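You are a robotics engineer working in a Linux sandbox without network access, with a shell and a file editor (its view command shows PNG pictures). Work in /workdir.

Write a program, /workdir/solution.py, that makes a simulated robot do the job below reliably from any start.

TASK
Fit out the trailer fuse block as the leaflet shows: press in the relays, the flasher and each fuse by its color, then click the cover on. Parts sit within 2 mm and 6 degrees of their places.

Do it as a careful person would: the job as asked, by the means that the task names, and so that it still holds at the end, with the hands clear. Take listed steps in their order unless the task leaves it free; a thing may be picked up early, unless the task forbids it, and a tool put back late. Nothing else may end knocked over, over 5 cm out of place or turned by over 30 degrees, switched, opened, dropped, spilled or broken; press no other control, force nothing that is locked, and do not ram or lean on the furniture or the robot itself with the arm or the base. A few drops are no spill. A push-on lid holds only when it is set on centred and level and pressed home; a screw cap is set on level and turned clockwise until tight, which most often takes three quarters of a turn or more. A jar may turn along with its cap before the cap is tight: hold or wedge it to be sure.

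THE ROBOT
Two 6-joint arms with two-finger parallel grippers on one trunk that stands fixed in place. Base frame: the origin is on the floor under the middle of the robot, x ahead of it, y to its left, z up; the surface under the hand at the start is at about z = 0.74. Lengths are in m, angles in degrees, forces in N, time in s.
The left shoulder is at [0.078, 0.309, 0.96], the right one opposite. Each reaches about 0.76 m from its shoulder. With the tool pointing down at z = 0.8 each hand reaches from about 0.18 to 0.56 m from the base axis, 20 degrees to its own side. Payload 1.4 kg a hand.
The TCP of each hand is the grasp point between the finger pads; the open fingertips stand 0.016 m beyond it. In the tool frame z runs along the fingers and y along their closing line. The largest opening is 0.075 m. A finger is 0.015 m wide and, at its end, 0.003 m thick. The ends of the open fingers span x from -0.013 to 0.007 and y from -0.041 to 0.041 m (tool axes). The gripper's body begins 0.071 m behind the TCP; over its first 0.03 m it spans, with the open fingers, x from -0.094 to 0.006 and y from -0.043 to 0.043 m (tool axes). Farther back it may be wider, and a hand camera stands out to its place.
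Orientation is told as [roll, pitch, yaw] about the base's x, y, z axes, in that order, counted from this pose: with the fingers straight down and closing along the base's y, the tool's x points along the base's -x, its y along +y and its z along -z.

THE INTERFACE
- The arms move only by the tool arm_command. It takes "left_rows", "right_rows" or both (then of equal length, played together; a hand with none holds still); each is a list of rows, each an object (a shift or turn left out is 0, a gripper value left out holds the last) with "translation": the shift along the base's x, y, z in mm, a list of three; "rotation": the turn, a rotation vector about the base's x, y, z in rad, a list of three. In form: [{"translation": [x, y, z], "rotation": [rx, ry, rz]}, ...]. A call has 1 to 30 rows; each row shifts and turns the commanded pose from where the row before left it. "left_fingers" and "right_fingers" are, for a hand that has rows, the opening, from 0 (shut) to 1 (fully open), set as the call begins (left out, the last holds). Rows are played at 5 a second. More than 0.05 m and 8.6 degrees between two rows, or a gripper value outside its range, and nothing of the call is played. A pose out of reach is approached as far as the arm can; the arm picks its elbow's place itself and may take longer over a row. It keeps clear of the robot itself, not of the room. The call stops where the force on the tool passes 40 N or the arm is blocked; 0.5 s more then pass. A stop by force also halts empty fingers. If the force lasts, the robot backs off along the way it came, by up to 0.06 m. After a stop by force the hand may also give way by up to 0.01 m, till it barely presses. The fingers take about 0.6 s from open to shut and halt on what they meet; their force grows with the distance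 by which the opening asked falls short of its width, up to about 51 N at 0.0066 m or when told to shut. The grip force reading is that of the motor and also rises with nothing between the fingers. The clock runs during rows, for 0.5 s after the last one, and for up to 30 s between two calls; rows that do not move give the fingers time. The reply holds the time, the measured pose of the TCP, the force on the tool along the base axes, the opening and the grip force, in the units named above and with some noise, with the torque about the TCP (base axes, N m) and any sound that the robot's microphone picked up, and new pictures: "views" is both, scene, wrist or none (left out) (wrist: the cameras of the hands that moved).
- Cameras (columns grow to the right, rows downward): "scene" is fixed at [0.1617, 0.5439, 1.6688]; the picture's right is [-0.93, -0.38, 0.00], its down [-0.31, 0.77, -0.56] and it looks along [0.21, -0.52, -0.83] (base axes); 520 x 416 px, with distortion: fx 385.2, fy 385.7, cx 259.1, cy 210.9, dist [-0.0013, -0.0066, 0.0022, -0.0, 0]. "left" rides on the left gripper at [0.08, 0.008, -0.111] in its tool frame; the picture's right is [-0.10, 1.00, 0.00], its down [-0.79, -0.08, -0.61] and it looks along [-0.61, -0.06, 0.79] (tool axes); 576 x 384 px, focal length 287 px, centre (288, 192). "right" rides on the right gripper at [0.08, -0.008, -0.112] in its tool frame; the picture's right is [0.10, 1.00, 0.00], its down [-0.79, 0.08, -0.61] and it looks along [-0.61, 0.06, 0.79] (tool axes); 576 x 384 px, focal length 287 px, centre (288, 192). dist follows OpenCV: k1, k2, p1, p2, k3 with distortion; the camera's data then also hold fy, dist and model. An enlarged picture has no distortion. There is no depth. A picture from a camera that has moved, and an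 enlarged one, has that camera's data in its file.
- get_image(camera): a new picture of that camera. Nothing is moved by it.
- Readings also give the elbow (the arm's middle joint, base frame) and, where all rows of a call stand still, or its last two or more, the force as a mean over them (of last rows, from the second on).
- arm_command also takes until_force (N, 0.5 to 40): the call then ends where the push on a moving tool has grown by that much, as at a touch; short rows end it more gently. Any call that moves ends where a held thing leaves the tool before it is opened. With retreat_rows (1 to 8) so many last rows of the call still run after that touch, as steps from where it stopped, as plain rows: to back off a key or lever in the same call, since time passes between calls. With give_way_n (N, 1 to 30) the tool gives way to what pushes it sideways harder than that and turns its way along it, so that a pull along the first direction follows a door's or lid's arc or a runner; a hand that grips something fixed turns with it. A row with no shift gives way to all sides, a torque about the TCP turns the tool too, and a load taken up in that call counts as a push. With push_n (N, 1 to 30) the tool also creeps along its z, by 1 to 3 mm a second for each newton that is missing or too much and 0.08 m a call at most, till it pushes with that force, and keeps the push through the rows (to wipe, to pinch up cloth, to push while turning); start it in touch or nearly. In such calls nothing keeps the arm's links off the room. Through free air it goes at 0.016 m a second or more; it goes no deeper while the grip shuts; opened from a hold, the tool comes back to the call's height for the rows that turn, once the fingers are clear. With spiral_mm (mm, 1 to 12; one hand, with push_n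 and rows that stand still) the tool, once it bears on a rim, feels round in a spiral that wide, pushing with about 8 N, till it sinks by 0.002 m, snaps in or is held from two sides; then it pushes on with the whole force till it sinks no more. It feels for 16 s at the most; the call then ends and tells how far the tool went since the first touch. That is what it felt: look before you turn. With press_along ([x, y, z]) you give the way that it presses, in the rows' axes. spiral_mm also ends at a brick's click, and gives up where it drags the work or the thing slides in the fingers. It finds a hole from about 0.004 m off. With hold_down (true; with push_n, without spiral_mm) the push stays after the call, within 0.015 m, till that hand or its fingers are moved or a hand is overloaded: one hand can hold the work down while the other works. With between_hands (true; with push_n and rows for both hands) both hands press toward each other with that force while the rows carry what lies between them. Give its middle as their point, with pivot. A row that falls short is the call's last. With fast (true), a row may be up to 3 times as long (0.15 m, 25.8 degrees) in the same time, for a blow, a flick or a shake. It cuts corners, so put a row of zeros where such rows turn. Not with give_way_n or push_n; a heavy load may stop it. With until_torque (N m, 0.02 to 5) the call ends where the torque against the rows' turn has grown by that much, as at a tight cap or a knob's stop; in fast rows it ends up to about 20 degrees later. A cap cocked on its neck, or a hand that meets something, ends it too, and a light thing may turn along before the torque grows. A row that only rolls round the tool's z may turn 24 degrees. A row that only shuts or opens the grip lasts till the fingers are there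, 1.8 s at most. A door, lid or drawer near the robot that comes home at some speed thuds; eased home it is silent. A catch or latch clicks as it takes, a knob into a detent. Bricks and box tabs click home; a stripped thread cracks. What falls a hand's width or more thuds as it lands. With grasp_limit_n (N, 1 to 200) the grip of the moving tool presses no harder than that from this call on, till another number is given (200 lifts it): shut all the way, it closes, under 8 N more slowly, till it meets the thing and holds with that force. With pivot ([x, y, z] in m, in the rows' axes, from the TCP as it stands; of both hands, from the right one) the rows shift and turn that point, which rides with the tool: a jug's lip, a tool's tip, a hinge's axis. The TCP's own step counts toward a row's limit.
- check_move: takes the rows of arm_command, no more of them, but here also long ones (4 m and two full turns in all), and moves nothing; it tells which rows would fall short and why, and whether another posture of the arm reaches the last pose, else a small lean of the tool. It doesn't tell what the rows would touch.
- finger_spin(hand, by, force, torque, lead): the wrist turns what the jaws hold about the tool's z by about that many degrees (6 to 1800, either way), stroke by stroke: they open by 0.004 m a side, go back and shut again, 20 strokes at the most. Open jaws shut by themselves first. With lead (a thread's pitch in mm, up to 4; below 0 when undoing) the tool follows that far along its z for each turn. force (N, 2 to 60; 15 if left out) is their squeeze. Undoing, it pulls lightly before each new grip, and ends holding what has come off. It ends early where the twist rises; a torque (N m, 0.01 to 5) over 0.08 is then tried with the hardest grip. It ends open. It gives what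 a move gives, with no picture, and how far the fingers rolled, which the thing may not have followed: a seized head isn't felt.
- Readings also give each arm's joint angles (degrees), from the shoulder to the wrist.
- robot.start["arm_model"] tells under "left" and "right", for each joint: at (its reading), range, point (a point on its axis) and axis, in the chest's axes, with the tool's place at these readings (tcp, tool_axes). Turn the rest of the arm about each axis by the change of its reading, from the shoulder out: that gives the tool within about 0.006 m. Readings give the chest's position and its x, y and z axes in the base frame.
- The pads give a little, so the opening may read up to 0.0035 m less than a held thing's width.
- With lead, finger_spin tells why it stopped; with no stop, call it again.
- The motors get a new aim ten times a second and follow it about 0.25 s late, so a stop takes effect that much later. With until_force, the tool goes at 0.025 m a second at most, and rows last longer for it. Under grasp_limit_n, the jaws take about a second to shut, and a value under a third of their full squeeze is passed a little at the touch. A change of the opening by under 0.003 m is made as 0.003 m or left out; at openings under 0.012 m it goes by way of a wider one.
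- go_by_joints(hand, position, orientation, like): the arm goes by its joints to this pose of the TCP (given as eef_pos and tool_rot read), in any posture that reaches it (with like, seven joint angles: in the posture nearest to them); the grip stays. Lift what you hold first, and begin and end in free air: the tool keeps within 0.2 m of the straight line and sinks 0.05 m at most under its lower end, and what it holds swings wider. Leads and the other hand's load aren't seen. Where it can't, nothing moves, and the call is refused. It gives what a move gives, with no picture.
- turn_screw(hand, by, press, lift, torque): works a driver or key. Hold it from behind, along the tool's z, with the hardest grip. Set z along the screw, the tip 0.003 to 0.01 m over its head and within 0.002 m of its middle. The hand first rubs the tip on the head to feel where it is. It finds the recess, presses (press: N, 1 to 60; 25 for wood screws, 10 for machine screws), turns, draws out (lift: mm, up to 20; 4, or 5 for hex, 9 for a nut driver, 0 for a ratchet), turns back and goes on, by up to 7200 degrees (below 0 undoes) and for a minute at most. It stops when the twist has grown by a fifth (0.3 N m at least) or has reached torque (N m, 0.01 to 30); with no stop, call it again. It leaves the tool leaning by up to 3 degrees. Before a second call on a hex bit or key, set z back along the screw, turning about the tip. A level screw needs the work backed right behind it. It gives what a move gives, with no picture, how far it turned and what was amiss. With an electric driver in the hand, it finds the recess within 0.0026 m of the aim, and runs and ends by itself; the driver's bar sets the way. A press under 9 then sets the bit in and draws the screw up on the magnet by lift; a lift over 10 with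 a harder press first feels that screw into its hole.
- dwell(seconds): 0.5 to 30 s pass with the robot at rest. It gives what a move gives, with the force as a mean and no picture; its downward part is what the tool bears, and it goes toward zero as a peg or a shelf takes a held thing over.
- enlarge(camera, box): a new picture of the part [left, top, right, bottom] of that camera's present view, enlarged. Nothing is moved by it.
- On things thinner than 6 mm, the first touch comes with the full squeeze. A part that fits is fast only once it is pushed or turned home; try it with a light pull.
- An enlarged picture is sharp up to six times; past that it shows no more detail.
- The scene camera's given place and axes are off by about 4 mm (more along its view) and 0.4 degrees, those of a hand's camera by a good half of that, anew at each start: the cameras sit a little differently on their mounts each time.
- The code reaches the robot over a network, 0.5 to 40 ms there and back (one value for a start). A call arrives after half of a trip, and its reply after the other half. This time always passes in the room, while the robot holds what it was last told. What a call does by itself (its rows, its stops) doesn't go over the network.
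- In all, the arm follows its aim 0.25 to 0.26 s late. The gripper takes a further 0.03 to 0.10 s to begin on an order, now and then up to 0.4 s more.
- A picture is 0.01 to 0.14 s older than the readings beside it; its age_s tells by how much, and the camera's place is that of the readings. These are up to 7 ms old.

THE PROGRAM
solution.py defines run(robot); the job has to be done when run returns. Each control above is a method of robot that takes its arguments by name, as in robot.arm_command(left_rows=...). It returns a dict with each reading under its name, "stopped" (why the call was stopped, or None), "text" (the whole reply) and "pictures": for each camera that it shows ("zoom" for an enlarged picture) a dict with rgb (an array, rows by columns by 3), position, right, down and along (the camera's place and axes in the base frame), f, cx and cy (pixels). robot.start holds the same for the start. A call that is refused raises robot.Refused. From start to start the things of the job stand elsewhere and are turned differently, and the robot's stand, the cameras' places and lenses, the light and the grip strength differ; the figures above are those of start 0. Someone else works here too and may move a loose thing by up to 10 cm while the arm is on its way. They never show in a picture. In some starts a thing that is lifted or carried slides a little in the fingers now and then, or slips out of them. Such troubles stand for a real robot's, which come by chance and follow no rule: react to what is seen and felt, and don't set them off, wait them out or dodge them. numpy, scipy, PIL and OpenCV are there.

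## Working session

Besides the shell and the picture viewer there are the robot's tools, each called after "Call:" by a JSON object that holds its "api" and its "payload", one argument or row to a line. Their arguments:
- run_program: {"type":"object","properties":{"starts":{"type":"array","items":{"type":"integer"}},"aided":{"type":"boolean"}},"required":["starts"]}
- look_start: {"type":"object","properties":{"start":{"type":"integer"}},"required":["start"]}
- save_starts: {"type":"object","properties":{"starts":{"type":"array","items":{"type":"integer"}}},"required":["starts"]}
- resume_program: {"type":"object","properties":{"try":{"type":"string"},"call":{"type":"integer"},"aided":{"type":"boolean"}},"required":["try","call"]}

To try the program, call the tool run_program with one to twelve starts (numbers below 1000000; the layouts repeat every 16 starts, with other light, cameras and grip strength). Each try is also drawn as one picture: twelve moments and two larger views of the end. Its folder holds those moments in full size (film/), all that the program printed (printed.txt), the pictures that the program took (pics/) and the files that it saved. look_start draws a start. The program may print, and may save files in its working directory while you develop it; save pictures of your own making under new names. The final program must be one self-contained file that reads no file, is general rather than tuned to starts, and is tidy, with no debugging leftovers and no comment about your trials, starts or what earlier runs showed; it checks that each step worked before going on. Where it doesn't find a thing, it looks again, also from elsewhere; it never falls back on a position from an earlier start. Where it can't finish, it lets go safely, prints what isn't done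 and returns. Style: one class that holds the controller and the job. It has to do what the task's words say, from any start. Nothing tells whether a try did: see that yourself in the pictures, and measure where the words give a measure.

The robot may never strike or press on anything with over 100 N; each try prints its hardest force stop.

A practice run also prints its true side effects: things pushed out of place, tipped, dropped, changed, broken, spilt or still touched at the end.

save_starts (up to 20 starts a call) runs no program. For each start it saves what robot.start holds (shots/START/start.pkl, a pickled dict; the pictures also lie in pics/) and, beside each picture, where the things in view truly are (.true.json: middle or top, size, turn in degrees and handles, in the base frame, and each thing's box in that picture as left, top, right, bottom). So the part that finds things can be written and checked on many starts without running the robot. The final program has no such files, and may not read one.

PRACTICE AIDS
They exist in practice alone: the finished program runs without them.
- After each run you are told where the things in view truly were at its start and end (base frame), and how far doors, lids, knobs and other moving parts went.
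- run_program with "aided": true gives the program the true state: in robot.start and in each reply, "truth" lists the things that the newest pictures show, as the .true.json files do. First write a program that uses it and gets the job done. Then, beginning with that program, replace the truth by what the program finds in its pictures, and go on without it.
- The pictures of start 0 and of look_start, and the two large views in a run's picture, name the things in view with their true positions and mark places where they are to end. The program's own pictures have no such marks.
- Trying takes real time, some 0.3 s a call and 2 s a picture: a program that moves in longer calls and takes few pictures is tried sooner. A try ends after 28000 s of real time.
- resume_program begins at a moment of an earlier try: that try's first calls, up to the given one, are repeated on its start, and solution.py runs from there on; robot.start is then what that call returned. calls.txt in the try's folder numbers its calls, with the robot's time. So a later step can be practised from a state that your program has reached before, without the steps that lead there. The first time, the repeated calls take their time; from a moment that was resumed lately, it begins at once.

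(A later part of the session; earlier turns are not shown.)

```bash
cd /workdir; cat src/a_geometry.py src/b_block.py src/c_room.py
```

```text
"""Fits out the trailer fuse block: relays, flasher, six fuses and the cover."""
import contextlib
import itertools
from types import SimpleNamespace

import cv2
import numpy as np
from scipy.ndimage import gaussian_filter1d
from scipy.optimize import least_squares
from scipy.spatial import ConvexHull
from scipy.spatial.distance import cdist
from scipy.spatial.transform import Rotation

MM = 0.001
HANDS = ("left", "right")
SIDE = {"left": -1, "right": 1}
TABLE_Z = 0.74


# ---------------------------------------------------------------- poses

def rot(vector):
    return cv2.Rodrigues(np.asarray(vector, float))[0]


def rotvec(matrix):
    return Rotation.from_matrix(matrix).as_rotvec()


def pose(rotation=None, position=(0, 0, 0)):
    out = np.eye(4)
    out[:3, 3] = position
    if rotation is not None:
        out[:3, :3] = rotation
    return out


def shift(x=0.0, y=0.0, z=0.0):
    return pose(None, (x, y, z))


def turn(axis, degrees):
    return pose(rot(np.eye(3)["xyz".index(axis)] * np.radians(degrees)))


def twist(x):
    return pose(rot(x[3:6]), x[:3])


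def untwist(T):
    return np.r_[T[:3, 3], rotvec(T[:3, :3])]


def inv(T):
    return pose(T[:3, :3].T, -T[:3, :3].T @ T[:3, 3])


def at(T, points):
    return np.asarray(points) @ T[:3, :3].T + T[:3, 3]


def unit(v):
    return v / np.maximum(np.linalg.norm(v, axis=-1, keepdims=True), 1e-12)


def angle_between(A, B):
    return np.degrees(np.linalg.norm(rotvec(A[:3, :3].T @ B[:3, :3])))


def between(A, B, t):
    """The pose at the fraction t of the straight way from A to B."""
    return pose(rot(t * rotvec(B[:3, :3] @ A[:3, :3].T)) @ A[:3, :3], A[:3, 3] + t * (B[:3, 3] - A[:3, 3]))


def yaw_of(T):
    return np.degrees(np.arctan2(T[1, 0], T[0, 0]))


def mm(T):  # trace
    return (untwist(T) * np.r_[[1000] * 3, [57.3] * 3]).round(1).tolist()  # trace


DOWN = pose(np.diag([-1.0, 1.0, -1.0]))


def tool_pose(position, yaw=0.0, lean=0.0):
    """Fingers down, turned by yaw; with a lean they point away from the camera's side."""
    return shift(*position) @ turn("z", yaw) @ turn("y", -lean) @ DOWN


# ---------------------------------------------------------------- the arms

SHOULDER = np.array([0.06, 0.3, 0.96])
LINKS = np.array([[0.02, 0, 0], [0, 0, 0.264], [0.245, 0, 0.06], [0.074, 0, 0], [0, 0, 0], [0.1663, 0, -0.044]])
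FLANGE = np.array([[0, 0, 1.0], [0, 1, 0], [-1, 0, 0]])
LOWEST = np.array([-148, -88, 20, -88, 2, -118.0])
HIGHEST = np.array([173, 118, 175, 88, 178, 118.0])
FRICTION = np.array([0.5, 1.1, 1.1, 0.95, 0.8, 0.7])       # degrees by which a joint trails its aim
STIFFNESS = np.array([80, 80, 80, 10, 10, 10.0])           # N m / rad
PLAY = np.array([0.12, 0, 0, 0.2, 0.2, 0.2])               # usual degrees of backlash, to each side
SAG = np.array([0, 0.05, 0.07, 0.35, 0.35, 0])             # degrees per N m of weight
MASSES = np.array([1.4, 1.0, 0.45, 0.4, 0.6])
WIDEST = 0.075


def chain(hand, q):
    """The tool's pose, and a point and the direction of each joint's axis."""
    s = SIDE[hand]
    axes = np.array([[0, 0, s], [0, 1, 0], [0, 1, 0], [0, 1, 0], [0, 0, -s], [s, 0, 0]], float)
    R, p = np.eye(3), SHOULDER * [1, -s, 1]
    points, directions = [], []
    for axis, angle, link in zip(axes, np.radians(q - np.array([0, 0, 90, 0, 90, 0])), LINKS):
        points.append(p)
        directions.append(R @ axis)
        R = R @ rot(axis * angle)
        p = p + R @ link
    return pose(R @ FLANGE, p), np.array(points), np.array(directions)


def forward(hand, q):
    return chain(hand, q)[0]


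def jacobian(hand, q, point=None):
    T, points, axes = chain(hand, q)
    return np.vstack([np.cross(axes, (T[:3, 3] if point is None else point) - points).T, axes.T])


def inverse(hand, T):
    """Joint angles for one pose or for a stack of poses; NaN where the arm is too short."""
    s = SIDE[hand]
    R = T[..., :3, :3]
    wrist = T[..., :3, 3] - LINKS[5, 0] * R[..., 2] + LINKS[5, 2] * R[..., 0] - SHOULDER * [1, -s, 1]
    swing = np.arctan2(wrist[..., 1], wrist[..., 0])
    M = R @ FLANGE.T
    ahead = np.cos(swing)[..., None] * M[..., 0, :] + np.sin(swing)[..., None] * M[..., 1, :]
    aside = np.cos(swing)[..., None] * M[..., 1, :] - np.sin(swing)[..., None] * M[..., 0, :]
    pitch = np.arctan2(-M[..., 2, 0], ahead[..., 0])
    x = np.hypot(wrist[..., 0], wrist[..., 1]) - LINKS[0, 0] - LINKS[3, 0] * np.cos(pitch)
    z = wrist[..., 2] + LINKS[3, 0] * np.sin(pitch)
    upper, fore = LINKS[1, 2], np.linalg.norm(LINKS[2])
    with np.errstate(invalid="ignore"):
        bend = np.arccos((x * x + z * z - upper ** 2 - fore ** 2) / (2 * upper * fore))
    lift = np.arctan2(x, z) - np.arctan2(fore * np.sin(bend), upper + fore * np.cos(bend))
    elbow = bend + np.arctan2(LINKS[2, 2], LINKS[2, 0])
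    return np.degrees(np.stack([s * swing, lift, elbow, pitch - lift - elbow + np.pi / 2,
                                np.pi / 2 - s * np.arcsin(np.clip(aside[..., 0], -1, 1)),
                                s * np.arctan2(-aside[..., 2], aside[..., 1])], -1))


def joint_room(q):
    """Degrees that are left to the nearest joint limit."""
    return np.nan_to_num(np.minimum(q - LOWEST, HIGHEST - q).min(-1), nan=-99.0)


def give(hand, q, trend):
    """The degrees by which the links sag, and where in its backlash (-1 to 1) each of them rests."""
    T, points, axes = chain(hand, q)
    centres = np.vstack([(points[1:4] + points[2:5]) / 2, points[4] + np.outer([0.03, 0.08], T[:3, 2])])
    weights = np.outer(MASSES, [0, 0, -9.81])
    load = np.array([axes[j] @ np.cross(centres - points[j], weights)[max(j - 1, 0):].sum(0) for j in range(6)])
    return SAG * load, np.clip(load / 0.1 - trend, -1, 1)


def nominal_mount(hand):
    s = SIDE[hand]
    u, _, v = np.linalg.svd(np.array([[0.0976 * s, 0.9952, 0], [-0.787, 0.077 * s, -0.6122],
                                      [-0.6092, 0.06 * s, 0.7907]]).T)
    return pose(u @ v, [0.0794, -0.00775 * s, -0.112])


# ---------------------------------------------------------------- pictures

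PICTURE, FOCAL = np.array([576, 384]), 287.0


def pixels(view, points):
    """Where points, given in the camera's frame, lie in its picture."""
    return points[..., :2] / np.maximum(points[..., 2:], 1e-4) * view.f + view.centre


def project(view, points):
    return pixels(view, at(inv(view.camera), points))


def rays(view, uv):
    flat = (np.asarray(uv, float) - view.centre) / view.f
    return np.concatenate([flat, np.ones(flat.shape[:-1] + (1,))], -1) @ view.camera[:3, :3].T


def on_plane(view, uv, z):
    ray, eye = rays(view, uv), view.camera[:3, 3]
    return eye + ray * ((z - eye[2]) / np.minimum(ray[..., 2], -1e-3))[..., None]


def sample(image, uv):
    flat = np.asarray(uv, np.float32).reshape(-1, 2)
    count = len(flat)
    flat = np.vstack([flat, np.zeros((-count % 256 or 256, 2), np.float32)]).reshape(-1, 256, 2)
    out = cv2.remap(image, flat, None, cv2.INTER_LINEAR, borderMode=cv2.BORDER_REPLICATE)
    return out.reshape((-1,) + image.shape[2:])[:count].reshape(np.shape(uv)[:-1] + image.shape[2:])


def in_picture(view, uv, margin=0):
    return ((uv >= margin) & (uv <= np.array(view.rgb.shape[1::-1]) - 1 - margin)).all(-1)


def peak_place(values, index):
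    """The position of each row's peak at index, to a fraction of a step."""
    rows = np.arange(len(values))
    before, top, after = (values[rows, index + k] for k in (-1, 0, 1))
    return index + np.clip(0.5 * (before - after) / np.minimum(before - 2 * top + after, -1e-6), -1, 1)

# ---------------------------------------------------------------- the block
# Its frame lies in the middle of its top: x from the labels to the relays, y to the left.

BLOCK_HEIGHT = 0.037
FUSE_ROW, RELAY_ROW = -22.0, 26.2
FUSE_PITCH, RELAY_SPACING = 34.0, 64.9
LABELS = np.array([[-44.55, (2.5 - i) * FUSE_PITCH, 0] for i in range(6)]) * MM


def block_marks():
    """Points on the rims of the labels (bright) and the slots (dark), with their outward normals."""
    marks = [(x / MM, y / MM, 4.14, 15.13, 1) for x, y, _ in LABELS]
    marks += [(FUSE_ROW + dx, y / MM, 5.15, 1.7, -1) for _, y, _ in LABELS for dx in (-8.15, 8.15)]
    for side in (-1, 1):
        y = side * RELAY_SPACING
        marks += [(RELAY_ROW + dx, y + dy, 4.25, 1.65, -1) for dx, dy in ((-1, -8.4), (-1, 8.4), (-7, 0))]
        marks += [(RELAY_ROW + 8, y, 1.65, 4.25, -1), (RELAY_ROW, side * 6.0, 4.25, 1.65, -1)]
    rows = []
    for x, y, a, b, shade in marks:
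        along_x, along_y = (3, 8) if shade > 0 else (3, 1) if a > b else (1, 3)
        for s in (-1, 1):
            rows += [(x + s * a, y + 0.9 * b * ((2 * k + 1) / along_y - 1), 0, s, 0, 0, shade) for k in range(along_y)]
            rows += [(x + 0.9 * a * ((2 * k + 1) / along_x - 1), y + s * b, 0, 0, s, 0, shade) for k in range(along_x)]
    rows = np.array(rows)
    return SimpleNamespace(points=rows[:, :3] * MM, normals=rows[:, 3:6], bright=rows[:, 6] > 0)


MARKS = block_marks()


def fit_block(view, T, visible=slice(None), tilt=0.1):
    """Refines the block's pose T in the camera's frame; also gives its information matrix and support."""
    image = cv2.GaussianBlur(view.rgb.astype(np.float32), (0, 0), 0.6)
    light, blue = image.mean(2), 2 * image[..., 2] - 1.1 * image[..., 0]
    points, normals, bright = MARKS.points[visible], MARKS.normals[visible], MARKS.bright[visible]
    tangents = np.cross(normals, [0, 0, 1.0])
    start = T
    for reach in np.array([4, 3, 2, 1, 1]) * MM:
        steps = np.linspace(-1, 1, 41) * (reach + 0.8 * MM)
        probes = (points[:, None, None] + normals[:, None, None] * steps[:, None, None]
                  + tangents[:, None, None] * np.array([[-0.7], [0], [0.7]]) * MM)
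        uv = pixels(view, at(T, probes))
        profile = np.where(bright[:, None], -sample(light, uv).mean(2), sample(blue, uv).mean(2))
        width = max(0.3 * MM, reach / 6) / (steps[1] - steps[0])
        slope = gaussian_filter1d(profile, width, axis=1, order=1, mode="nearest") * width * 2.5
        best = np.clip((slope * np.exp(-0.35 * (steps / reach) ** 2)).argmax(1), 1, 39)
        ok = (in_picture(view, uv, 1).all((1, 2)) & (best > 1) & (best < 39)
              & (slope[np.arange(len(best)), best] > np.where(bright, 20, 10)))
        if ok.sum() < 30:
            return None
        found = points + normals * (steps[0] + peak_place(slope, best) * (steps[1] - steps[0]))[:, None]
        planes = unit(np.cross(at(T, found[ok]), tangents[ok] @ T[:3, :3].T))
        swell = np.zeros(2)
        for k in range(6):
            local = planes @ T[:3, :3]
            grow = (local * normals[ok]).sum(1)[:, None] * np.c_[bright[ok], ~bright[ok]]
            miss = (at(T, points[ok]) * planes).sum(1) + grow @ swell
            J = np.c_[local, np.cross(points[ok], local), grow]
            weight = 1 / (1 + (miss / (reach * (0.5 if k < 2 else 0.25))) ** 2) ** 2 / (0.3 * MM) ** 2
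            prior = 1 / np.array([0.02] * 3 + [tilt] * 3 + [0.1 * MM] * 2) ** 2
            information = J.T @ (J * weight[:, None]) + np.diag(prior)
            x = -np.linalg.solve(information, J.T @ (weight * miss) + prior * np.r_[untwist(inv(start) @ T), swell])
            T, swell = T @ twist(x), swell + x[6:]
    good = abs(miss) < 0.4 * MM
    return SimpleNamespace(pose=T, spread=np.linalg.inv(information)[:6, :6], support=int(good.sum()),
                           slots=int((good & ~bright[ok]).sum()))


def find_block(view, guess, span=0.04):
    """Looks for the row of white labels around a guess of the block's pose in the camera's frame."""
    x, y = np.meshgrid(np.arange(-0.06 - span, 0.06 + span, MM), np.arange(-0.11 - span, 0.11 + span, MM),
                       indexing="ij")
    uv = pixels(view, at(guess, np.dstack([x, y, 0 * x])))
    white = cv2.morphologyEx(np.log(sample(view.rgb.min(2).astype(np.float32), uv) + 10),
                             cv2.MORPH_CLOSE, np.ones((7, 1)))
    white = cv2.morphologyEx(white, cv2.MORPH_TOPHAT, np.ones((15, 15)))
    _, _, stats, centres = cv2.connectedComponentsWithStats(((white > 0.45) & in_picture(view, uv)).astype(np.uint8),
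                                                            connectivity=4)
    labels = np.array([[x[0, 0] + v * MM, y[0, 0] + u * MM, 0] for (u, v), (_, _, w, h, area) in zip(centres, stats)
                       if 120 < area < 420 and 22 < w < 40 and h < 19])
    row = []
    for first, second in itertools.permutations(labels, 2):
        pitch = second - first
        if 0.029 < np.linalg.norm(pitch) < 0.039 and pitch[1] < -0.026:
            k = np.round((labels - first) @ pitch / (pitch @ pitch))
            member = ((np.linalg.norm(labels - first - k[:, None] * pitch, axis=1) < 0.003 + 0.002 * abs(k))
                      & (k >= 0) & (k < 6))
            if member.sum() > len(row):
                row = np.c_[labels[member], k[member]]
    if len(row) < 2:
        return None
    seen, index = pixels(view, at(guess, row[:, :3])), row[:, 3].astype(int)
    fits = []
    for first in range(6 - index.max()):
        def miss(x):
            error = pixels(view, at(guess @ twist(x), LABELS[index + first])) - seen
            return np.r_[error.ravel() * 570 / view.f, x / [span, span, 0.008, 0.04, 0.04, 0.1]]
        fits.append(fit_block(view, guess @ twist(least_squares(miss, np.zeros(6), x_scale=0.01).x)))
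    return max((fit for fit in fits if fit and fit.support > 120 and fit.slots > 40),
               key=lambda fit: fit.support, default=None)


# ---------------------------------------------------------------- the fingers

FINGERTIPS = np.array([[5.1, -39.25, 16.0], [5.1, 39.25, 16.0]]) * MM


def find_fingertips(views, mount):
    """The pixels of the open fingers' ends: they stay dark while the room behind them changes."""
    image = np.sort([view.rgb.mean(2) for view in views], axis=0)[-2].astype(np.float32)
    dz, dy = np.meshgrid(np.arange(12, -16, -0.1), np.arange(-14, 14, 0.1), indexing="ij")
    found = []
    for tip in FINGERTIPS:
        uv = pixels(views[0], at(inv(mount), tip + np.dstack([0 * dy, dy, dz]) * MM))
        patch = sample(image, uv)
        dark = np.percentile(patch, 3)
        level = dark + 0.25 * (np.percentile(patch, 75) - dark)
        for _ in range(2):
            _, blobs = cv2.connectedComponents((patch < level).astype(np.uint8))
            if not blobs[-1].any():
                return None
            finger = blobs == np.bincount(blobs[-1][blobs[-1] > 0]).argmax()
            row = int(finger.any(1).argmax())
            column = int(np.flatnonzero(finger[row]).mean())
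            if not 20 < row < len(patch) - 40:
                return None
            level = (patch[row - 20:row - 10, column].mean() + patch[row + 15:row + 35, column].min()) / 2
        found.append(uv[row + 1, int(round(np.flatnonzero(finger[row + 8]).mean()))])
    return np.array(found)



# ---------------------------------------------------------------- room for the hands

def box(T, size):
    return SimpleNamespace(pose=T, inverse=inv(T), half=np.asarray(size, float) / 2, top=T[2, 3] + size[2] / 2)


def shape_box(shape, T):
    low, high = shape.corners.min(0), shape.corners.max(0)
    return box(T @ shift(*(low + high) / 2), high - low)


def block_box(block):
    return box(block @ shift(z=-BLOCK_HEIGHT), (0.113, 0.219, 2 * BLOCK_HEIGHT))


def box_distance(one, points):
    out = abs(at(one.inverse, points)) - one.half
    return np.linalg.norm(np.maximum(out, 0), axis=-1) + np.minimum(out.max(-1), 0)


def beside_box(one, point):
    """How far a point is outside a box's footprint; below zero inside."""
    return (abs(at(one.inverse, point)) - one.half)[:2].max()


def finger_balls():
    balls = []
    for z, back in ((14.5, -6), (8, -12), (0, -19), (-10, -29), (-20, -40), (-30, -54), (-40, -71), (-50, -88),
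                    (-66, -88)):
        radius = 1.5 + 0.105 * (14.5 - z)
        front = 5 + 0.06 * (16 - z) - radius
        for x in np.linspace(front, back, int((front - back) / (6 + radius)) + 2):
            balls += [(x, s * radius, z, radius) for s in (-1, 1)]
    return np.array(balls) * MM


FINGER_BALLS = finger_balls()
BODY_BALLS = np.array([(x, y, -86, 16) for x in (-80, -44, -8) for y in (-30, 0, 30)]
                      + [(-44, 0, -120, 34), (-44, 0, -166, 48), (88, 0, -120, 24), (50, 0, -128, 12),
                         (15, 0, -130, 12)]) * MM
LINK_BALLS = 12
TABLE = box(shift(0.5, 0, TABLE_Z - 0.1), (3, 3, 0.2))
CLUTTER = box(shift(z=0.04) @ TABLE.pose, 2 * TABLE.half)       # as high as the parts that haven't been noticed
STAND = [box(shift(0.04, 0, 0.83), (0.26, 0.89, 0.085))] + [box(shift(0.06, y, 0.95), (0.13, 0.12, 0.3))
                                                            for y in (-0.3, 0.3)]
LEAFLET_LEAN = 25


def hand_balls(gap):
    """Balls (x, y, z, radius) in the tool's frame that fill the fingers, the gripper and its camera."""
    return np.vstack([FINGER_BALLS + np.sign(FINGER_BALLS) * [0, gap / 2, 0, 0], BODY_BALLS])


def corner_balls(shape):
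    return np.c_[shape.hull, np.full(len(shape.hull), MM)]


def link_balls(hand, q):
    joints = chain(hand, q)[1]
    return np.array([(*(a + (b - a) * t), 0.05) for a, b in zip(joints[1:4], joints[2:5]) for t in (0.25, 0.5, 0.75, 1)])


def moved(T, balls):
    return np.c_[at(T, balls[:, :3]), balls[:, 3]]


def placed(poses, balls):
    """The centres of the balls for each of a stack of poses."""
    return balls[:, :3] @ poses[:, :3, :3].transpose(0, 2, 1) + poses[:, None, :3, 3]


def ball_distance(first, second):
    return (cdist(first[:, :3], second[:, :3]) - first[:, 3:] - second[:, 3]).min()


def clearances(hand, poses, balls, boxes):
    """For a stack of tool poses, the distance of the hand and the wrist from each box, up to 5 cm."""
    along = poses[:, :3, 2]
    wrist = poses[:, :3, 3] - LINKS[5, 0] * along + LINKS[5, 2] * poses[:, :3, 0]
    across = unit(np.cross([0, 0, 1.0], wrist - SHOULDER * [1, -SIDE[hand], 1]))
    normal = unit(np.cross(along, across))
    motors = np.stack([wrist + 0.06 * normal, wrist - LINKS[3, 0] * np.cross(across, normal)], 1)
    centres, radii = np.concatenate([placed(poses, balls), motors], 1), np.r_[balls[:, 3], 0.04, 0.05]
    out = np.full((len(poses), len(boxes)), 0.05)
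    for k, one in enumerate(boxes):
        near = box_distance(one, poses[:, :3, 3] - 0.11 * along) < 0.25
        out[near, k] = (box_distance(one, centres[near]) - radii).min(1, initial=0.05)
    return out


def clearance(hand, poses, balls, boxes):
    return clearances(hand, poses, balls, boxes).min(1)


def clearance_of(shape, T, boxes):
    """The least distance of a part from the boxes."""
    own = shape_box(shape, T)
    points = at(own.pose, np.mgrid[-1:1:5j, -1:1:9j, -1:1:3j].reshape(3, -1).T * own.half)
    return min(box_distance(one, points).min() for one in boxes)
```

```bash
cd /workdir; cat src/d_parts.py src/e_fit.py
```

```text
# ---------------------------------------------------------------- the parts
# A part's frame is the block's when it is seated, with its origin in the middle of the body's underside.

def slab(half_x, half_y, low, high, bevel=0.0, x=0.0):
    """The corners, in mm, of a box with bevelled edges."""
    half = np.array([half_x, half_y, (high - low) / 2])
    return [(x, 0, (high + low) / 2) + signs * (half - bevel * cut)
            for signs in itertools.product((-1, 1), repeat=3) for cut in 1 - np.eye(3)]


def drum(*levels):
    return [(r * np.cos(a), r * np.sin(a), z) for r, z in levels for a in np.arange(32) * np.pi / 16]


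def blade(x, y, width, length, crosswise=False):
    corners = [(s * (width / 2 - cut), t * 0.5, z) for cut, z in ((0, 0), (0, 1.8 - length), (1.45, -length))
               for s in (-1, 1) for t in (-1, 1)]
    return [(x + (b if crosswise else a), y + (a if crosswise else b), z) for a, b, z in corners]


def planes_of(corners):
    return np.unique(ConvexHull(np.array(corners) * MM).equations.round(6), axis=0)


def solids(pieces, spacing=1.5):
    """A shape of convex pieces (material, corners in mm): their planes, and points along their edges."""
    rows, planes = [], []
    for index, (_, corners) in enumerate(pieces):
        hull = ConvexHull(np.unique(np.round(corners, 4), axis=0) * MM)
        planes.append(planes_of(corners))
        for face, corner in itertools.product(range(len(hull.simplices)), range(3)):
            other = hull.neighbors[face, corner]
            first, second = hull.equations[[face, other], :3]
            if other > face and first @ second < 0.9995:
                a, b = hull.points[np.delete(hull.simplices[face], corner)]
                count = int(np.linalg.norm(b - a) / (spacing * MM) + 0.3)
                rows += [np.r_[a + (b - a) * (k + 0.5) / count, unit(b - a), first, second, index] for k in range(count)]
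    rows, corners = np.array(rows), np.vstack([corners for _, corners in pieces]) * MM
    extreme = (corners @ np.array(list(itertools.product((-1, 0.01, 1), repeat=3))).T).argmax(0)
    return SimpleNamespace(points=rows[:, :3], tangents=rows[:, 3:6], faces=rows[:, 6:12].reshape(-1, 2, 3),
                           piece=rows[:, 12].astype(int), planes=planes,
                           material=np.array([material for material, _ in pieces]),
                           corners=corners, hull=corners[np.unique(extreme)], pins=-corners[:, 2].min(),
                           middle=np.array([0, 0, corners[:, 2].max() / 2]))


FUSE = solids([("colour", slab(14.5, 4.05, 0, 19.7, 0.6)), ("colour", slab(14.55, 4.45, 18.5, 21.65, 0.6))]
              + [("blade", blade(x, 0, 8.1, 12.5)) for x in (-8.15, 8.15)])
RELAY = solids([("black", slab(14, 14, 0, 26.1, 1.35)), ("white", slab(1.9, 11.8, 26.1, 26.6, x=-10.0)),
                ("blade", blade(8, 0, 6.45, 10.9, True))]
               + [("blade", blade(x, y, 6.45, 10.9)) for x, y in ((-1, -8.4), (-1, 8.4), (-7, 0))])
FLASHER = solids([("black", drum((15.4, 0), (15.4, 3.1))), ("can", drum((15, 3.1), (15, 27), (12, 30)))]
                 + [("blade", blade(0, y, 6.45, 10.9)) for y in (-6, 6)])
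COVER = solids([("glass", slab(55.3, 108.5, -13, 38)), ("black", slab(7, 30, 38, 58.5, 1.0))], spacing=3)


def pierced(planes, points, towards):
    """Whether the rays from the points in the given directions pass through the convex piece."""
    height, rate = points @ planes[:, :3].T + planes[:, 3], towards @ planes[:, :3].T
    meet = -height / np.where(abs(rate) < 1e-9, 1e-9, rate)
    return np.where(rate < 0, meet, 0).max(1) < np.where(rate >= 0, meet, 9).min(1)


def outline(shape, eye, screens=()):
    """The points of the shape's outline that an eye sees, with the edge's direction and its outward normal.

    All is in the shape's frame; screens are the planes of other convex things that may hide it."""
    towards = unit(eye - shape.points)
    facing = (shape.faces * towards[:, None]).sum(2) > 0
    index = np.flatnonzero(facing[:, 0] != facing[:, 1])
    points, tangents, towards, piece = shape.points[index], shape.tangents[index], towards[index], shape.piece[index]
    normals = unit(np.cross(tangents, towards))
    normals *= np.sign((normals * shape.faces[index].sum(1)).sum(1))[:, None]
    beside, seen = points + normals * 0.3 * MM, np.linalg.norm(np.cross(tangents, towards), axis=1) > 0.3
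    for k, planes in enumerate(shape.planes):
        alike = (shape.material[piece] == shape.material[k]) & (piece != k)
        seen &= ~(pierced(planes, points + towards * MM, towards) & (piece != k))
        seen &= ~(pierced(planes, beside + towards * 0.1, -towards) & alike)
    for planes in screens:
        seen &= ~pierced(planes, points + towards * MM, towards)
    return SimpleNamespace(points=points[seen], tangents=tangents[seen], normals=normals[seen], piece=piece[seen],
                           material=shape.material[piece[seen]])


FINGERS = {side: planes_of([(x, side * y, z) for z, front, back, thick in ((16, 5.1, -6.5, 3), (-55, 10, -85, 18))
                            for x in (front, back) for y in (0, thick)]) for side in (-1, 1)}
GRIPPER = planes_of(slab(54, 54, -110, -56, x=-42))
SOCKET = planes_of(slab(40, 40, -20, -0.3))

# ---------------------------------------------------------------- fitting shapes to pictures

def tones(view):
    """The picture with its darks spread, its colour differences stressed and its grain smoothed."""
    if not hasattr(view, "tones"):
        root = np.sqrt(cv2.GaussianBlur(view.rgb.astype(np.float32), (0, 0), 0.7) + 8)
        grey = root.mean(2, keepdims=True)
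        view.tones = (grey + 1.5 * (root - grey)) / np.float32(np.sqrt(3))
    return view.tones


def edge_maps(view, scale):
    """How clearly an edge runs through each pixel of the shrunk picture, for twelve directions of its normal."""
    kept = vars(view).setdefault("edge_maps", {})
    if scale in kept:
        return kept[scale]
    small = cv2.resize(tones(view), None, fx=scale, fy=scale, interpolation=cv2.INTER_AREA)
    gx, gy = cv2.Scharr(small, -1, 1, 0) / 16, cv2.Scharr(small, -1, 0, 1) / 16
    xx, xy, yy = (gx * gx).sum(2), (gx * gy).sum(2), (gy * gy).sum(2)
    maps = []
    for angle in np.arange(12) * np.pi / 12:
        c, s = np.float32(np.cos(angle)), np.float32(np.sin(angle))
        across = np.maximum(c * c * xx + 2 * c * s * xy + s * s * yy, 0)
        clear = np.sqrt(across / (across + 0.5)) * (across / (xx + yy + 1e-6)) ** 4
        maps.append(cv2.GaussianBlur(clear, (0, 0), 0.8))
    return kept.setdefault(scale, np.array(maps))


def screens_in(view, T):
    """The planes of what may hide things in this view, in the frame of the pose T."""
    screens = [planes @ inv(place) @ T for place, planes in view.screens]
    for top in view.tops:
        plugged = T[2, 2] > 0.9 and box_distance(top, T[:3, 3]) < 0.008
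        sides = np.c_[np.vstack([np.eye(3), -np.eye(3)]), 3 * MM - np.tile(top.half, 2)]
        screens.append(SOCKET if plugged else sides @ top.inverse @ T)
    return screens


def match_outline(view, shape, guesses, reach):
    """Slides each guessed pose's outline over the picture, by up to reach. Gives (score, pose) for each."""
    step = (2.5 if shape is COVER else 0.8) * MM
    depth = np.linalg.norm(guesses[0][:3, 3] - view.camera[:3, 3])
    scale = min(1.0, 2 ** (round(3 * np.log2(depth / (view.f * step))) / 3))
    span = int(reach * view.f / depth * scale) + 1
    maps = np.pad(edge_maps(view, scale), ((0, 0), (span, span), (span, span)), constant_values=0.15)
    windows = np.lib.stride_tricks.sliding_window_view(maps, (2 * span + 1, 2 * span + 1), axis=(1, 2))
    found = []
    for T in guesses:
        seen = outline(shape, at(inv(T), view.camera[:3, 3]), screens_in(view, T))
        uv = project(view, at(T, seen.points))
        along = project(view, at(T, seen.points + seen.tangents * MM)) - uv
        way = np.round(np.arctan2(along[:, 0], -along[:, 1]) * 12 / np.pi).astype(int) % 12
        u, v = np.round((uv + 0.5) * scale - 0.5).astype(int).T
        inside = (u >= 0) & (v >= 0) & (u < windows.shape[2]) & (v < windows.shape[1])
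        weight = np.linalg.norm(along, axis=1) * depth / view.f / MM
        score = np.tensordot(weight[inside], windows[way[inside], v[inside], u[inside]] - 0.15, 1)
        score /= np.sqrt(weight.sum() + 20)
        row, column = np.unravel_index(score.argmax(), score.shape)
        middle = at(inv(view.camera), T[:3, 3])
        moved = np.r_[np.array([column - span, row - span]) / scale / view.f * middle[2], 0]
        found.append((score.max(), shift(*view.camera[:3, :3] @ moved) @ T))
    return found


def edge_offsets(view, T, seen, reach):
    """For each outline point, how far out along its normal the picture's edge lies, and how clear it is."""
    steps = np.linspace(-1, 1, 41) * (reach + 0.6 * MM)
    probes = (seen.points[:, None, None] + seen.normals[:, None, None] * steps[:, None, None]
              + seen.tangents[:, None, None] * np.array([[-0.5], [0], [0.5]]) * MM)
    uv = project(view, at(T, probes))
    pixel = np.linalg.norm(T[:3, 3] - view.camera[:3, 3]) / view.f
    width = max(0.8 * pixel, 0.15 * MM, reach / 8) / (steps[1] - steps[0])
    slope = gaussian_filter1d(sample(tones(view), uv).mean(2), width, axis=1, order=1, mode="nearest")
    slope = np.linalg.norm(slope, axis=2) * width * 2.5
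    crest = np.zeros_like(slope, bool)
    crest[:, 1:-1] = (slope[:, 1:-1] >= slope[:, :-2]) & (slope[:, 1:-1] > slope[:, 2:])
    clear = crest * slope / (slope + 0.8)
    best = np.clip((clear * np.exp(-0.5 * (steps / reach) ** 2)).argmax(1), 1, 39)
    inside = in_picture(view, uv[:, 20, 1], 3)
    return (steps[0] + peak_place(slope, best) * (steps[1] - steps[0]),
            np.clip(clear[np.arange(len(best)), best] * 2 - 0.25, 0, 1) * inside, inside)


def fit_shape(view, shape, T, doubt, home, reaches):
    """Refines a shape's pose on a picture's edges.

    doubt is the covariance, in the shape's frame, of its way from the expected pose (home)."""
    prior, eye = np.linalg.inv(doubt), view.camera[:3, 3]
    for reach in np.array(reaches) * MM:
        seen = outline(shape, at(inv(T), eye), screens_in(view, T))
        if len(seen.points) < 15:
            return None
        offset, clear, inside = edge_offsets(view, T, seen, reach)
        found = at(T, seen.points + seen.normals * offset[:, None])
        planes = unit(np.cross(found - eye, seen.tangents @ T[:3, :3].T))
        points, planes, clear = seen.points[inside], planes[inside], clear[inside]
        if len(points) < 15:
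            return None
        for k in range(5):
            local = planes @ T[:3, :3]
            miss = ((at(T, points) - eye) * planes).sum(1)
            J = np.c_[local, np.cross(points, local)]
            weight = clear / (1 + (miss / (reach * (0.8 if k < 2 else 0.5))) ** 2) ** 2 / (0.4 * MM) ** 2
            information = J.T @ (J * weight[:, None]) + prior
            T = T @ twist(-np.linalg.solve(information, J.T @ (weight * miss) + prior @ untwist(inv(home) @ T)))
    away = untwist(inv(home) @ T)
    return SimpleNamespace(pose=T, spread=np.linalg.inv(information), strain=away @ prior @ away,
                           hits=clear * np.exp(-0.5 * (miss / (0.4 * reach)) ** 2))


def doubt_of(millimetres, degrees):
    return np.diag(np.r_[np.broadcast_to(millimetres, 3) * MM, np.radians(np.broadcast_to(degrees, 3))] ** 2)
```

```bash
cd /workdir; cat src/f_bench.py src/g_grasp.py
```

```text
# ---------------------------------------------------------------- reading the bench

HUES = {"red": 0, "orange": 22, "yellow": 45, "green": 134, "blue": 223, "purple": 276}
RACK_HEIGHT, CELL = 0.018, 0.002
RACK_SIZES = ((0.048, 0.25, RACK_HEIGHT), (0.046, 0.19, RACK_HEIGHT))
CHART = np.mgrid[-0.3:0.2:CELL, -0.54:0.54:CELL, 0:1].transpose(1, 2, 3, 0)[:, :, 0] + [0, 0, RACK_HEIGHT - BLOCK_HEIGHT]


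def disc(diameter):
    return cv2.getStructuringElement(cv2.MORPH_ELLIPSE, (int(diameter / CELL) | 1,) * 2)


def morph(mask, operation, diameter):
    return cv2.morphologyEx(mask.astype(np.uint8), operation, disc(diameter)) > 0


def unhidden(view, points):
    """Whether points of the base frame are in the picture and not behind a screen."""
    towards = unit(view.camera[:3, 3] - points)
    seen = in_picture(view, project(view, points), 2)
    for planes in screens_in(view, np.eye(4)):
        seen[seen] = ~pierced(planes, points[seen], towards[seen])
    return seen


def well_placed(uv):
    """Whether pixels of a wide view lie inside it and beside the open fingers."""
    aside = abs(uv[..., 0] - 288)
    return (aside < 255) & (uv[..., 1] > 25) & (uv[..., 1] < np.where(aside > 190, 250, 150))


def colours(rgb, white):
    """Hue, saturation and value, with the table's top as white."""
    return np.moveaxis(cv2.cvtColor((rgb / white).astype(np.float32), cv2.COLOR_RGB2HSV), -1, 0)


def hue_distance(hue, name):
    return abs((hue - HUES[name] + 180) % 360 - 180)


def has_hue(hue, saturation, name, least, leeway=1.0):
    """Orange has to be more vivid than the racks' wood."""
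    return ((hue_distance(hue, name) < leeway * (12 if HUES[name] < 90 else 24))
            & (saturation > (0.59 if name == "orange" else least)))


def chart_view(view, block):
    """The bench as seen from above, cell by cell, with the steepness of the view on each cell."""
    points = at(block, CHART)
    seen = morph(unhidden(view, points.reshape(-1, 3)).reshape(points.shape[:2]), cv2.MORPH_ERODE, 0.016)
    steep = seen * unit(view.camera[:3, 3] - points)[..., 2]
    rgb = sample(cv2.GaussianBlur(view.rgb.astype(np.float32), (0, 0), 0.8), project(view, points)) + 3
    near = rgb[(steep > 0.5) & (abs(CHART[..., 0] + 0.065) < 0.14) & (abs(CHART[..., 1]) < 0.43) & ~ON_BOARD]
    white = view.white
    if len(near) > 500:
        near = near[near[:, 1] >= np.percentile(near[:, 1], 30)]
        warmth = near[:, 0] / near[:, 1]
        white = np.median(near[warmth <= np.median(warmth)], axis=0)
    hue, saturation, value = colours(rgb, white)
    return SimpleNamespace(steep=steep, white=white, hue=hue, saturation=saturation, value=value,
                           wood=(abs(hue - 25) < 12) & (saturation > 0.27) & (saturation < 0.58) & (value > 0.72),
                           bare=(saturation < 0.09) & (value > 0.55) & (value < 1.25))


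ON_BOARD = (abs(CHART[..., 0]) < 0.074) & (abs(CHART[..., 1]) < 0.128)


def blurred(cells, width):
    return cv2.GaussianBlur(cells.astype(np.float32), (0, 0), width / CELL)


def signs_of(part, seen):
    """How much each cell of a chart looks like the part."""
    if part.shape is FUSE:
        return has_hue(seen.hue, seen.saturation, part.colour, 0.45) & (seen.value > (0.75 if part.colour == "orange" else 0.3))
    if part.shape is FLASHER:
        level = np.log(seen.value + 0.05)
        return 3 * abs(level - blurred(level, 0.006)) * (seen.saturation < 0.45) * ~seen.wood
    if part.shape is COVER:
        return morph((seen.value < 0.8) & (seen.saturation < 0.3), cv2.MORPH_OPEN, 0.03)
    return morph(seen.value < 0.4, cv2.MORPH_OPEN, 0.008)


def merged(charts, layers):
    """The mean of one layer of each chart, in which the steep views count most."""
    weights = [seen.steep ** 6 for seen in charts]
    return sum(w * layer for w, layer in zip(weights, layers)) / np.maximum(sum(weights), 0.1)


def spots(part, charts, taken):
    """The places on the charts that look a little like the part, the likeliest first."""
    bench = blurred(merged(charts, [seen.bare | seen.wood for seen in charts]), 0.025)
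    signs = merged(charts, [signs_of(part, seen) for seen in charts]) * np.where(taken, 0.25, 1)
    score = blurred(signs, 0.04 if part.shape is COVER else 0.009) * np.clip(bench / 0.5, 0.2, 1) ** (part.shape is not COVER)
    top = (score > 0.025) & (score == cv2.dilate(score, disc(0.045))) & (abs(CHART[..., 0] + 0.05) < 0.2)
    return CHART[top][np.argsort(-score[top])]


def find_racks(wood, block):
    """Boxes where the racks' outlines cover the most of the chart's votes for wood."""
    wood, racks = np.where(ON_BOARD, -1, wood).astype(np.float32), []
    for size in RACK_SIZES:
        span = np.mgrid[-70:71, -70:71, 0:1].transpose(1, 2, 3, 0)[:, :, 0] * CELL
        best = (0,)
        for angle in range(-90, 90, 2):
            cover = cv2.filter2D(wood, -1, (box_distance(box(turn("z", angle), size), span) < 0).astype(np.float32))
            best = max(best, (cover.max(), angle, np.unravel_index(cover.argmax(), cover.shape)))
        if best[0] > 0.2 * size[0] * size[1] / CELL ** 2:
            racks.append(box(block @ shift(*CHART[best[2]]) @ shift(z=-RACK_HEIGHT / 2) @ turn("z", best[1]), size))
            wood[box_distance(racks[-1], at(block, CHART)) < 0.005] = -1
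    return racks


LEAFLET_FEET = np.array([shift(x, 0.24, -BLOCK_HEIGHT) @ turn("z", angle)
                         for x in np.arange(0.04, 0.2, 0.004) for angle in range(-20, 21, 2)])


def leaflet_votes(view, block):
    """For each pose that the leaflet's foot may have, how much of it has bare table before it and paper behind."""
    probes = np.mgrid[-0.012:0.0121:0.008, -0.18:0.181:0.01, 0:1].reshape(3, -1).T
    points = placed(block @ LEAFLET_FEET, probes)
    red = np.log(sample(view.rgb[..., 0].astype(np.float32), project(view, points)) + 5).reshape(len(points), 4, -1)
    seen = unhidden(view, points.reshape(-1, 3)).reshape(red.shape).all(1)
    step = red[:, 2] - red[:, :2].max(1) - abs(red[:, 0] - red[:, 1])
    return (np.clip(step / 0.1, 0, 1) * seen).sum(1)


def attitudes(shape, whole=False):
    """The ways in which a part can rest on a flat top; those that look alike only once, unless whole."""
    spins = range(0, 360 if whole or shape is RELAY else 180, 30 if shape is FLASHER else 90)
    lying = [turn("x", 90) @ turn("z", spin) for spin in spins] * (shape is not COVER)
    return lying + [np.eye(4)] * (shape is RELAY or shape is COVER) + [turn("x", 180)] * (shape is RELAY or shape is FLASHER)


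def steady(shape, T):
    """Whether a part would be laid down in this attitude: not on its head, nor a fuse on its edge."""
    return T[2, 2] > -0.5 and (shape is not FUSE or abs(T[2, 1]) > 0.5)


def resting(shape, attitude, level):
    """The pose with this attitude whose middle lies over the origin and whose lowest point is at the level."""
    T = attitude @ shift(*-shape.middle)
    return shift(z=level - at(T, shape.corners)[:, 2].min()) @ T


def may_carry(top, point, tops):
    """Whether a point lies over this top and over none of the others, as far as their places are known."""
    return all(beside_box(one, point) * (1 if one is top else -1) < 0.01 for one in tops)


def settled(shape, T, tops):
    """The pose nearest to T in which the part lies on one of the tops or is plugged into it."""
    up, middle = T[2, :3], at(T, shape.middle)
    flat = unit(up * [1, 1, 0] if shape is FLASHER and abs(up[2]) < 0.7 else np.where(abs(up) == abs(up).max(), up, 0))
    attitude = pose(T[:3, :3] @ rot(np.cross(flat, up)))
    under = [top for top in tops + [TABLE] if may_carry(top, middle, tops)] or [TABLE]
    rests = [resting(shape, attitude, top.top) for top in under]
    rests += [shift(z=top.top) @ attitude for top in under if top is not TABLE and flat[2] > 0.5]
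    return shift(*middle[:2]) @ min(rests, key=lambda rest: abs(rest[2, 3] - T[2, 3]))


def along_ray(view, shape, T, height):
    """Moves a pose along the camera's ray through it until the shape's middle is at this height."""
    middle = at(T, shape.middle)
    return shift(*on_plane(view, project(view, middle), height) - middle) @ T


def in_frame(T, doubt):
    """A covariance along the base's axes, as one along the axes of T."""
    R = np.kron(np.eye(2), T[:3, :3])
    return R.T @ doubt @ R


def looks_like(view, part, T):
    """Whether the picture has the part's colour within its body."""
    shape = part.shape
    grid = np.mgrid[-1:1:5j, -1:1:5j, -1:1:5j].reshape(3, -1).T
    points = at(T, shape.middle + grid * np.r_[0.55 * shape.corners.max(0)[:2], 0.6 * shape.middle[2]])
    points = points[unhidden(view, points)]
    if len(points) < 10:
        return False
    hue, saturation, value = colours(sample(view.rgb, project(view, points))[None] + 3.0, view.white)[:, 0]
    if shape is FUSE:
        lit = np.angle(((saturation * value) ** 3 * np.exp(1j * np.radians(hue))).sum(), deg=True)
        return (part.colour == min(HUES, key=lambda name: hue_distance(lit, name))
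                and has_hue(hue, saturation, part.colour, 0.3, 1.35).mean() > 0.5)
    return np.median(saturation) < 0.4 and (shape is not RELAY or np.percentile(value, 35) < 0.6)


def stripe_shown(view, T):
    """How much brighter a relay's head is at its stripe than at its other three sides, if the head is seen."""
    line = np.linspace([-10, -9, 26.6], [-10, 9, 26.6], 9) * MM
    points = [at(T @ turn("z", spin), line) for spin in (0, 90, 180, 270)]
    if T[:3, 2] @ unit(view.camera[:3, 3] - points[0][4]) < 0.2:
        return 0.0
    light = [np.percentile(sample(view.rgb, project(view, p[shown])).mean(1), 30) if shown.sum() > 3 else np.nan
             for p in points for shown in [unhidden(view, p)]]
    return float(np.clip(np.nan_to_num(np.log((light[0] + 10) / (np.fmax.reduce(light[1:]) + 10))), -1, 1))


def base_shown(view, T):
    """How much darker a flasher is round its base than round its head."""
    angle = np.arctan2(*at(inv(T), view.camera[:3, 3])[1::-1]) + np.linspace(-1, 1, 15)
    rings = [at(T, np.c_[r * np.cos(angle), r * np.sin(angle), 0 * angle + z] * MM) for r, z in ((15.4, 1.3), (14, 28))]
    shown = unhidden(view, rings[0]) & unhidden(view, rings[1])
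    base, head = (sample(view.rgb, project(view, ring)).mean(1) + 10 for ring in rings)
    return float(np.clip(np.median(np.log(head / base)[shown]), -1, 1)) if shown.sum() > 3 else 0.0


def best_fit(view, part, tries):
    """Fits the part from each (start, expected pose, doubt) and keeps the fit that explains the picture best."""
    reaches = (4, 2, 1.5, 1) if part.shape is COVER else (2, 1.5, 1, 0.6)
    fits = [fit_shape(view, part.shape, start, doubt, home, reaches) for start, home, doubt in tries]
    fits = [fit for fit in fits if fit and looks_like(view, part, fit.pose)]
    for fit in fits:
        count = len(fit.hits)
        marks = stripe_shown if part.shape is RELAY else base_shown if part.shape is FLASHER else None
        fit.rating = ((fit.hits - 0.2).sum() / np.sqrt(count * (count + 30)) / 0.8 - 0.004 * fit.strain
                      + (0.1 * marks(view, fit.pose) if marks else 0))
    return max(fits, key=lambda fit: fit.rating, default=None)


def rests_in(view, shape, point, reach):
    """How a part may rest near a point: (its pose over the origin, the top under it, whether that is usual)."""
    rests = []
    for top in [TABLE] + [one for one in view.tops if beside_box(one, point) < reach]:
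        rests += [(resting(shape, T, top.top), top, top is TABLE and steady(shape, T)) for T in attitudes(shape)]
        rests += [(shift(z=top.top), top, top is not view.tops[-1])] if top is not TABLE else []
    return rests


def recognise(view, part, point, reach):
    """The best fit of a part that rests, in any attitude, near a point of the picture."""
    shape, found, fits = part.shape, {True: [], False: []}, []
    yaws = range(0, 180, 3) if shape is COVER else range(0, 360, 12)
    for rest, top, usual in rests_in(view, shape, point, reach):
        height = at(rest, shape.middle)[2]
        place = shift(*on_plane(view, project(view, point), height)[:2])
        matches = match_outline(view, shape, [place @ turn("z", yaw) @ rest for yaw in yaws], reach)
        matches = ((score, along_ray(view, shape, T, height)) for score, T in sorted(matches, key=lambda match: -match[0]))
        found[usual] += itertools.islice(((score, T) for score, T in matches if may_carry(top, at(T, shape.middle), view.tops)
                                          and looks_like(view, part, T)), 3)
    for usual, matches in found.items():
        starts = [T for _, T in sorted(matches, key=lambda match: -match[0])[:8 if usual else 4]]
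        fit = best_fit(view, part, [(T, T, in_frame(T, doubt_of((4, 4, 3), (4, 4, 10)))) for T in starts])
        if fit:
            fit.rating -= 0.1 * (not usual)
            fits.append(fit)
    return max(fits, key=lambda one: one.rating, default=None)


def track(view, part, T, doubt, reach):
    """The best fit of a part that is expected at the pose T, with a covariance along its own axes.

    With a wide reach, the part may also prove to be spun about its axis."""
    shape = part.shape
    variances, axes = np.linalg.eigh(doubt[3:, 3:] * np.outer(*[[1, 1, shape is not FLASHER]] * 2))
    steps = np.arange(-2, 2.1, 0.5) if variances[2] > np.radians(2.5) ** 2 else [0]
    tilts = [shift(*shape.middle) @ pose(rot(axes[:, 2] * np.sqrt(variances[2]) * k)) @ shift(*-shape.middle) for k in steps]
    matches = sorted(match_outline(view, shape, [T @ tilt for tilt in tilts], reach), key=lambda match: -match[0])
    starts = [start for _, start in matches[:2]]
    fit = best_fit(view, part, [(start, T, doubt) for start in starts + [T]])
    angles = (90, 180, 270) if shape is RELAY else [*range(-75, -10, 15), *range(15, 91, 15)] if shape is FLASHER else ()
    spins = [turn("z", angle) for angle in angles if reach > 0.006]
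    spun = best_fit(view, part, [((fit.pose if fit else starts[0]) @ spin, T @ spin, in_frame(spin, doubt)) for spin in spins])
    return spun if spun and (not fit or spun.rating > fit.rating + 0.04) else fit

# ---------------------------------------------------------------- grasps

TIP = np.array([-0.0007, 0, 0.016])         # the middle between the fingers' ends, in the tool's frame
UP = np.array([0, 0, 1.0])
HOVER = 0.045


def grasp(spin, lean, beyond, height, tilt):
    """The tool's pose in a part's frame. With no lean it comes from the head; at -90 from a side, camera to the head."""
    return (turn("z", spin) @ shift(beyond * MM, 0, height * MM) @ turn("y", -lean) @ turn("x", tilt) @ DOWN
            @ shift(*-TIP))


def grasps_of(shape):
    """All grasps of a shape: their poses, widths and costs, and whether they leave the pins free to go in."""
    rows = []
    half = np.ptp(shape.corners, axis=0) / 2 / MM
    for spin in range(0, 360, 15 if shape is FLASHER else 90):
        width, thick = (15, 15) if shape is FLASHER else half[:2] if spin % 180 else half[1::-1]
        if shape is COVER:
            rows += [((spin, lean, 0, 43, 0), 14 if spin % 180 else 60, abs(lean - 5) / 15 + (spin % 180) / 60, True)
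                     for lean in (-30, -15, 0, 10, 20, 30, 45)]
            continue
        best, height = (20, 8) if shape is FUSE else (25, 10) if shape is RELAY else (30, 11)
        for lean in (-55, -45, -30, -15, 0, 10, 20, 30, 40, 48, 55):
            rows.append(((spin, lean, 0, height, 0), 2 * width, ((lean - best) / 22) ** 2 + 3 * (thick < 6), True))
        for lean, (tilt, most) in itertools.product(
                (-135, -125, -110, -100, -90, -80, -70, -62, 62, 75, 90, 105, 115, 125, 135),
                ((0, 6), (0, 2.5)) if shape is FLASHER else ((0, 6), (-8, 6), (8, 6))):
            deep = min(most, thick - 1.6 - 6.3 * abs(np.cos(np.radians(lean))) - (width + 6) * np.radians(abs(tilt)))
            rows.append(((spin, lean, np.sign(lean) * deep, 7, tilt), 2 * width,
                         (abs(abs(lean) - 90) / 25) ** 2 + (lean > 0) + abs(tilt) / 3 + (most < 6), False))
    names, widths, costs, by_head = map(np.array, zip(*rows))
    return SimpleNamespace(poses=np.array([grasp(*name) for name in names]), names=names.round(), widths=widths * MM, costs=costs, by_head=by_head)


for one in (FUSE, RELAY, FLASHER, COVER):
    one.grasps = grasps_of(one)


def posture_costs(q):
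    """How near a posture is to the joints' limits and to full stretch; infinite if it leaves no room to adjust."""
    room = joint_room(q)
    return np.where((room > 2) & (q[..., 2] > 36), 6 / np.maximum(room, 1) + np.maximum(56 - q[..., 2], 0) / 6, np.inf)


def squared_up(shape, held):
    """A part's pose in the tool's frame once the shutting fingers have centred and aligned it."""
    across = held[1, :3] * [1, 1, 0]
    if shape is not FLASHER:
        across = np.where(abs(across) == abs(across).max(), across, 0)
    pinch = np.array([0, 0, at(inv(held), TIP - [0, 0, 0.005])[2]])
    turned = rot(np.cross(held[:3, :3] @ unit(across), [0, 1, 0])) @ held[:3, :3]
    return pose(turned, at(held, pinch) * [1, 0, 1] - turned @ pinch)


def twins(shape, T):
    """The poses in which a part looks and fits the same as at T."""
    return [T] if shape is RELAY else [T, T @ turn("z", 180)]


def with_roll(shape, doubt):
    """The round flasher may also have rolled."""
    return doubt + doubt_of(0, (0, 0, 6 * (shape is FLASHER)))
```

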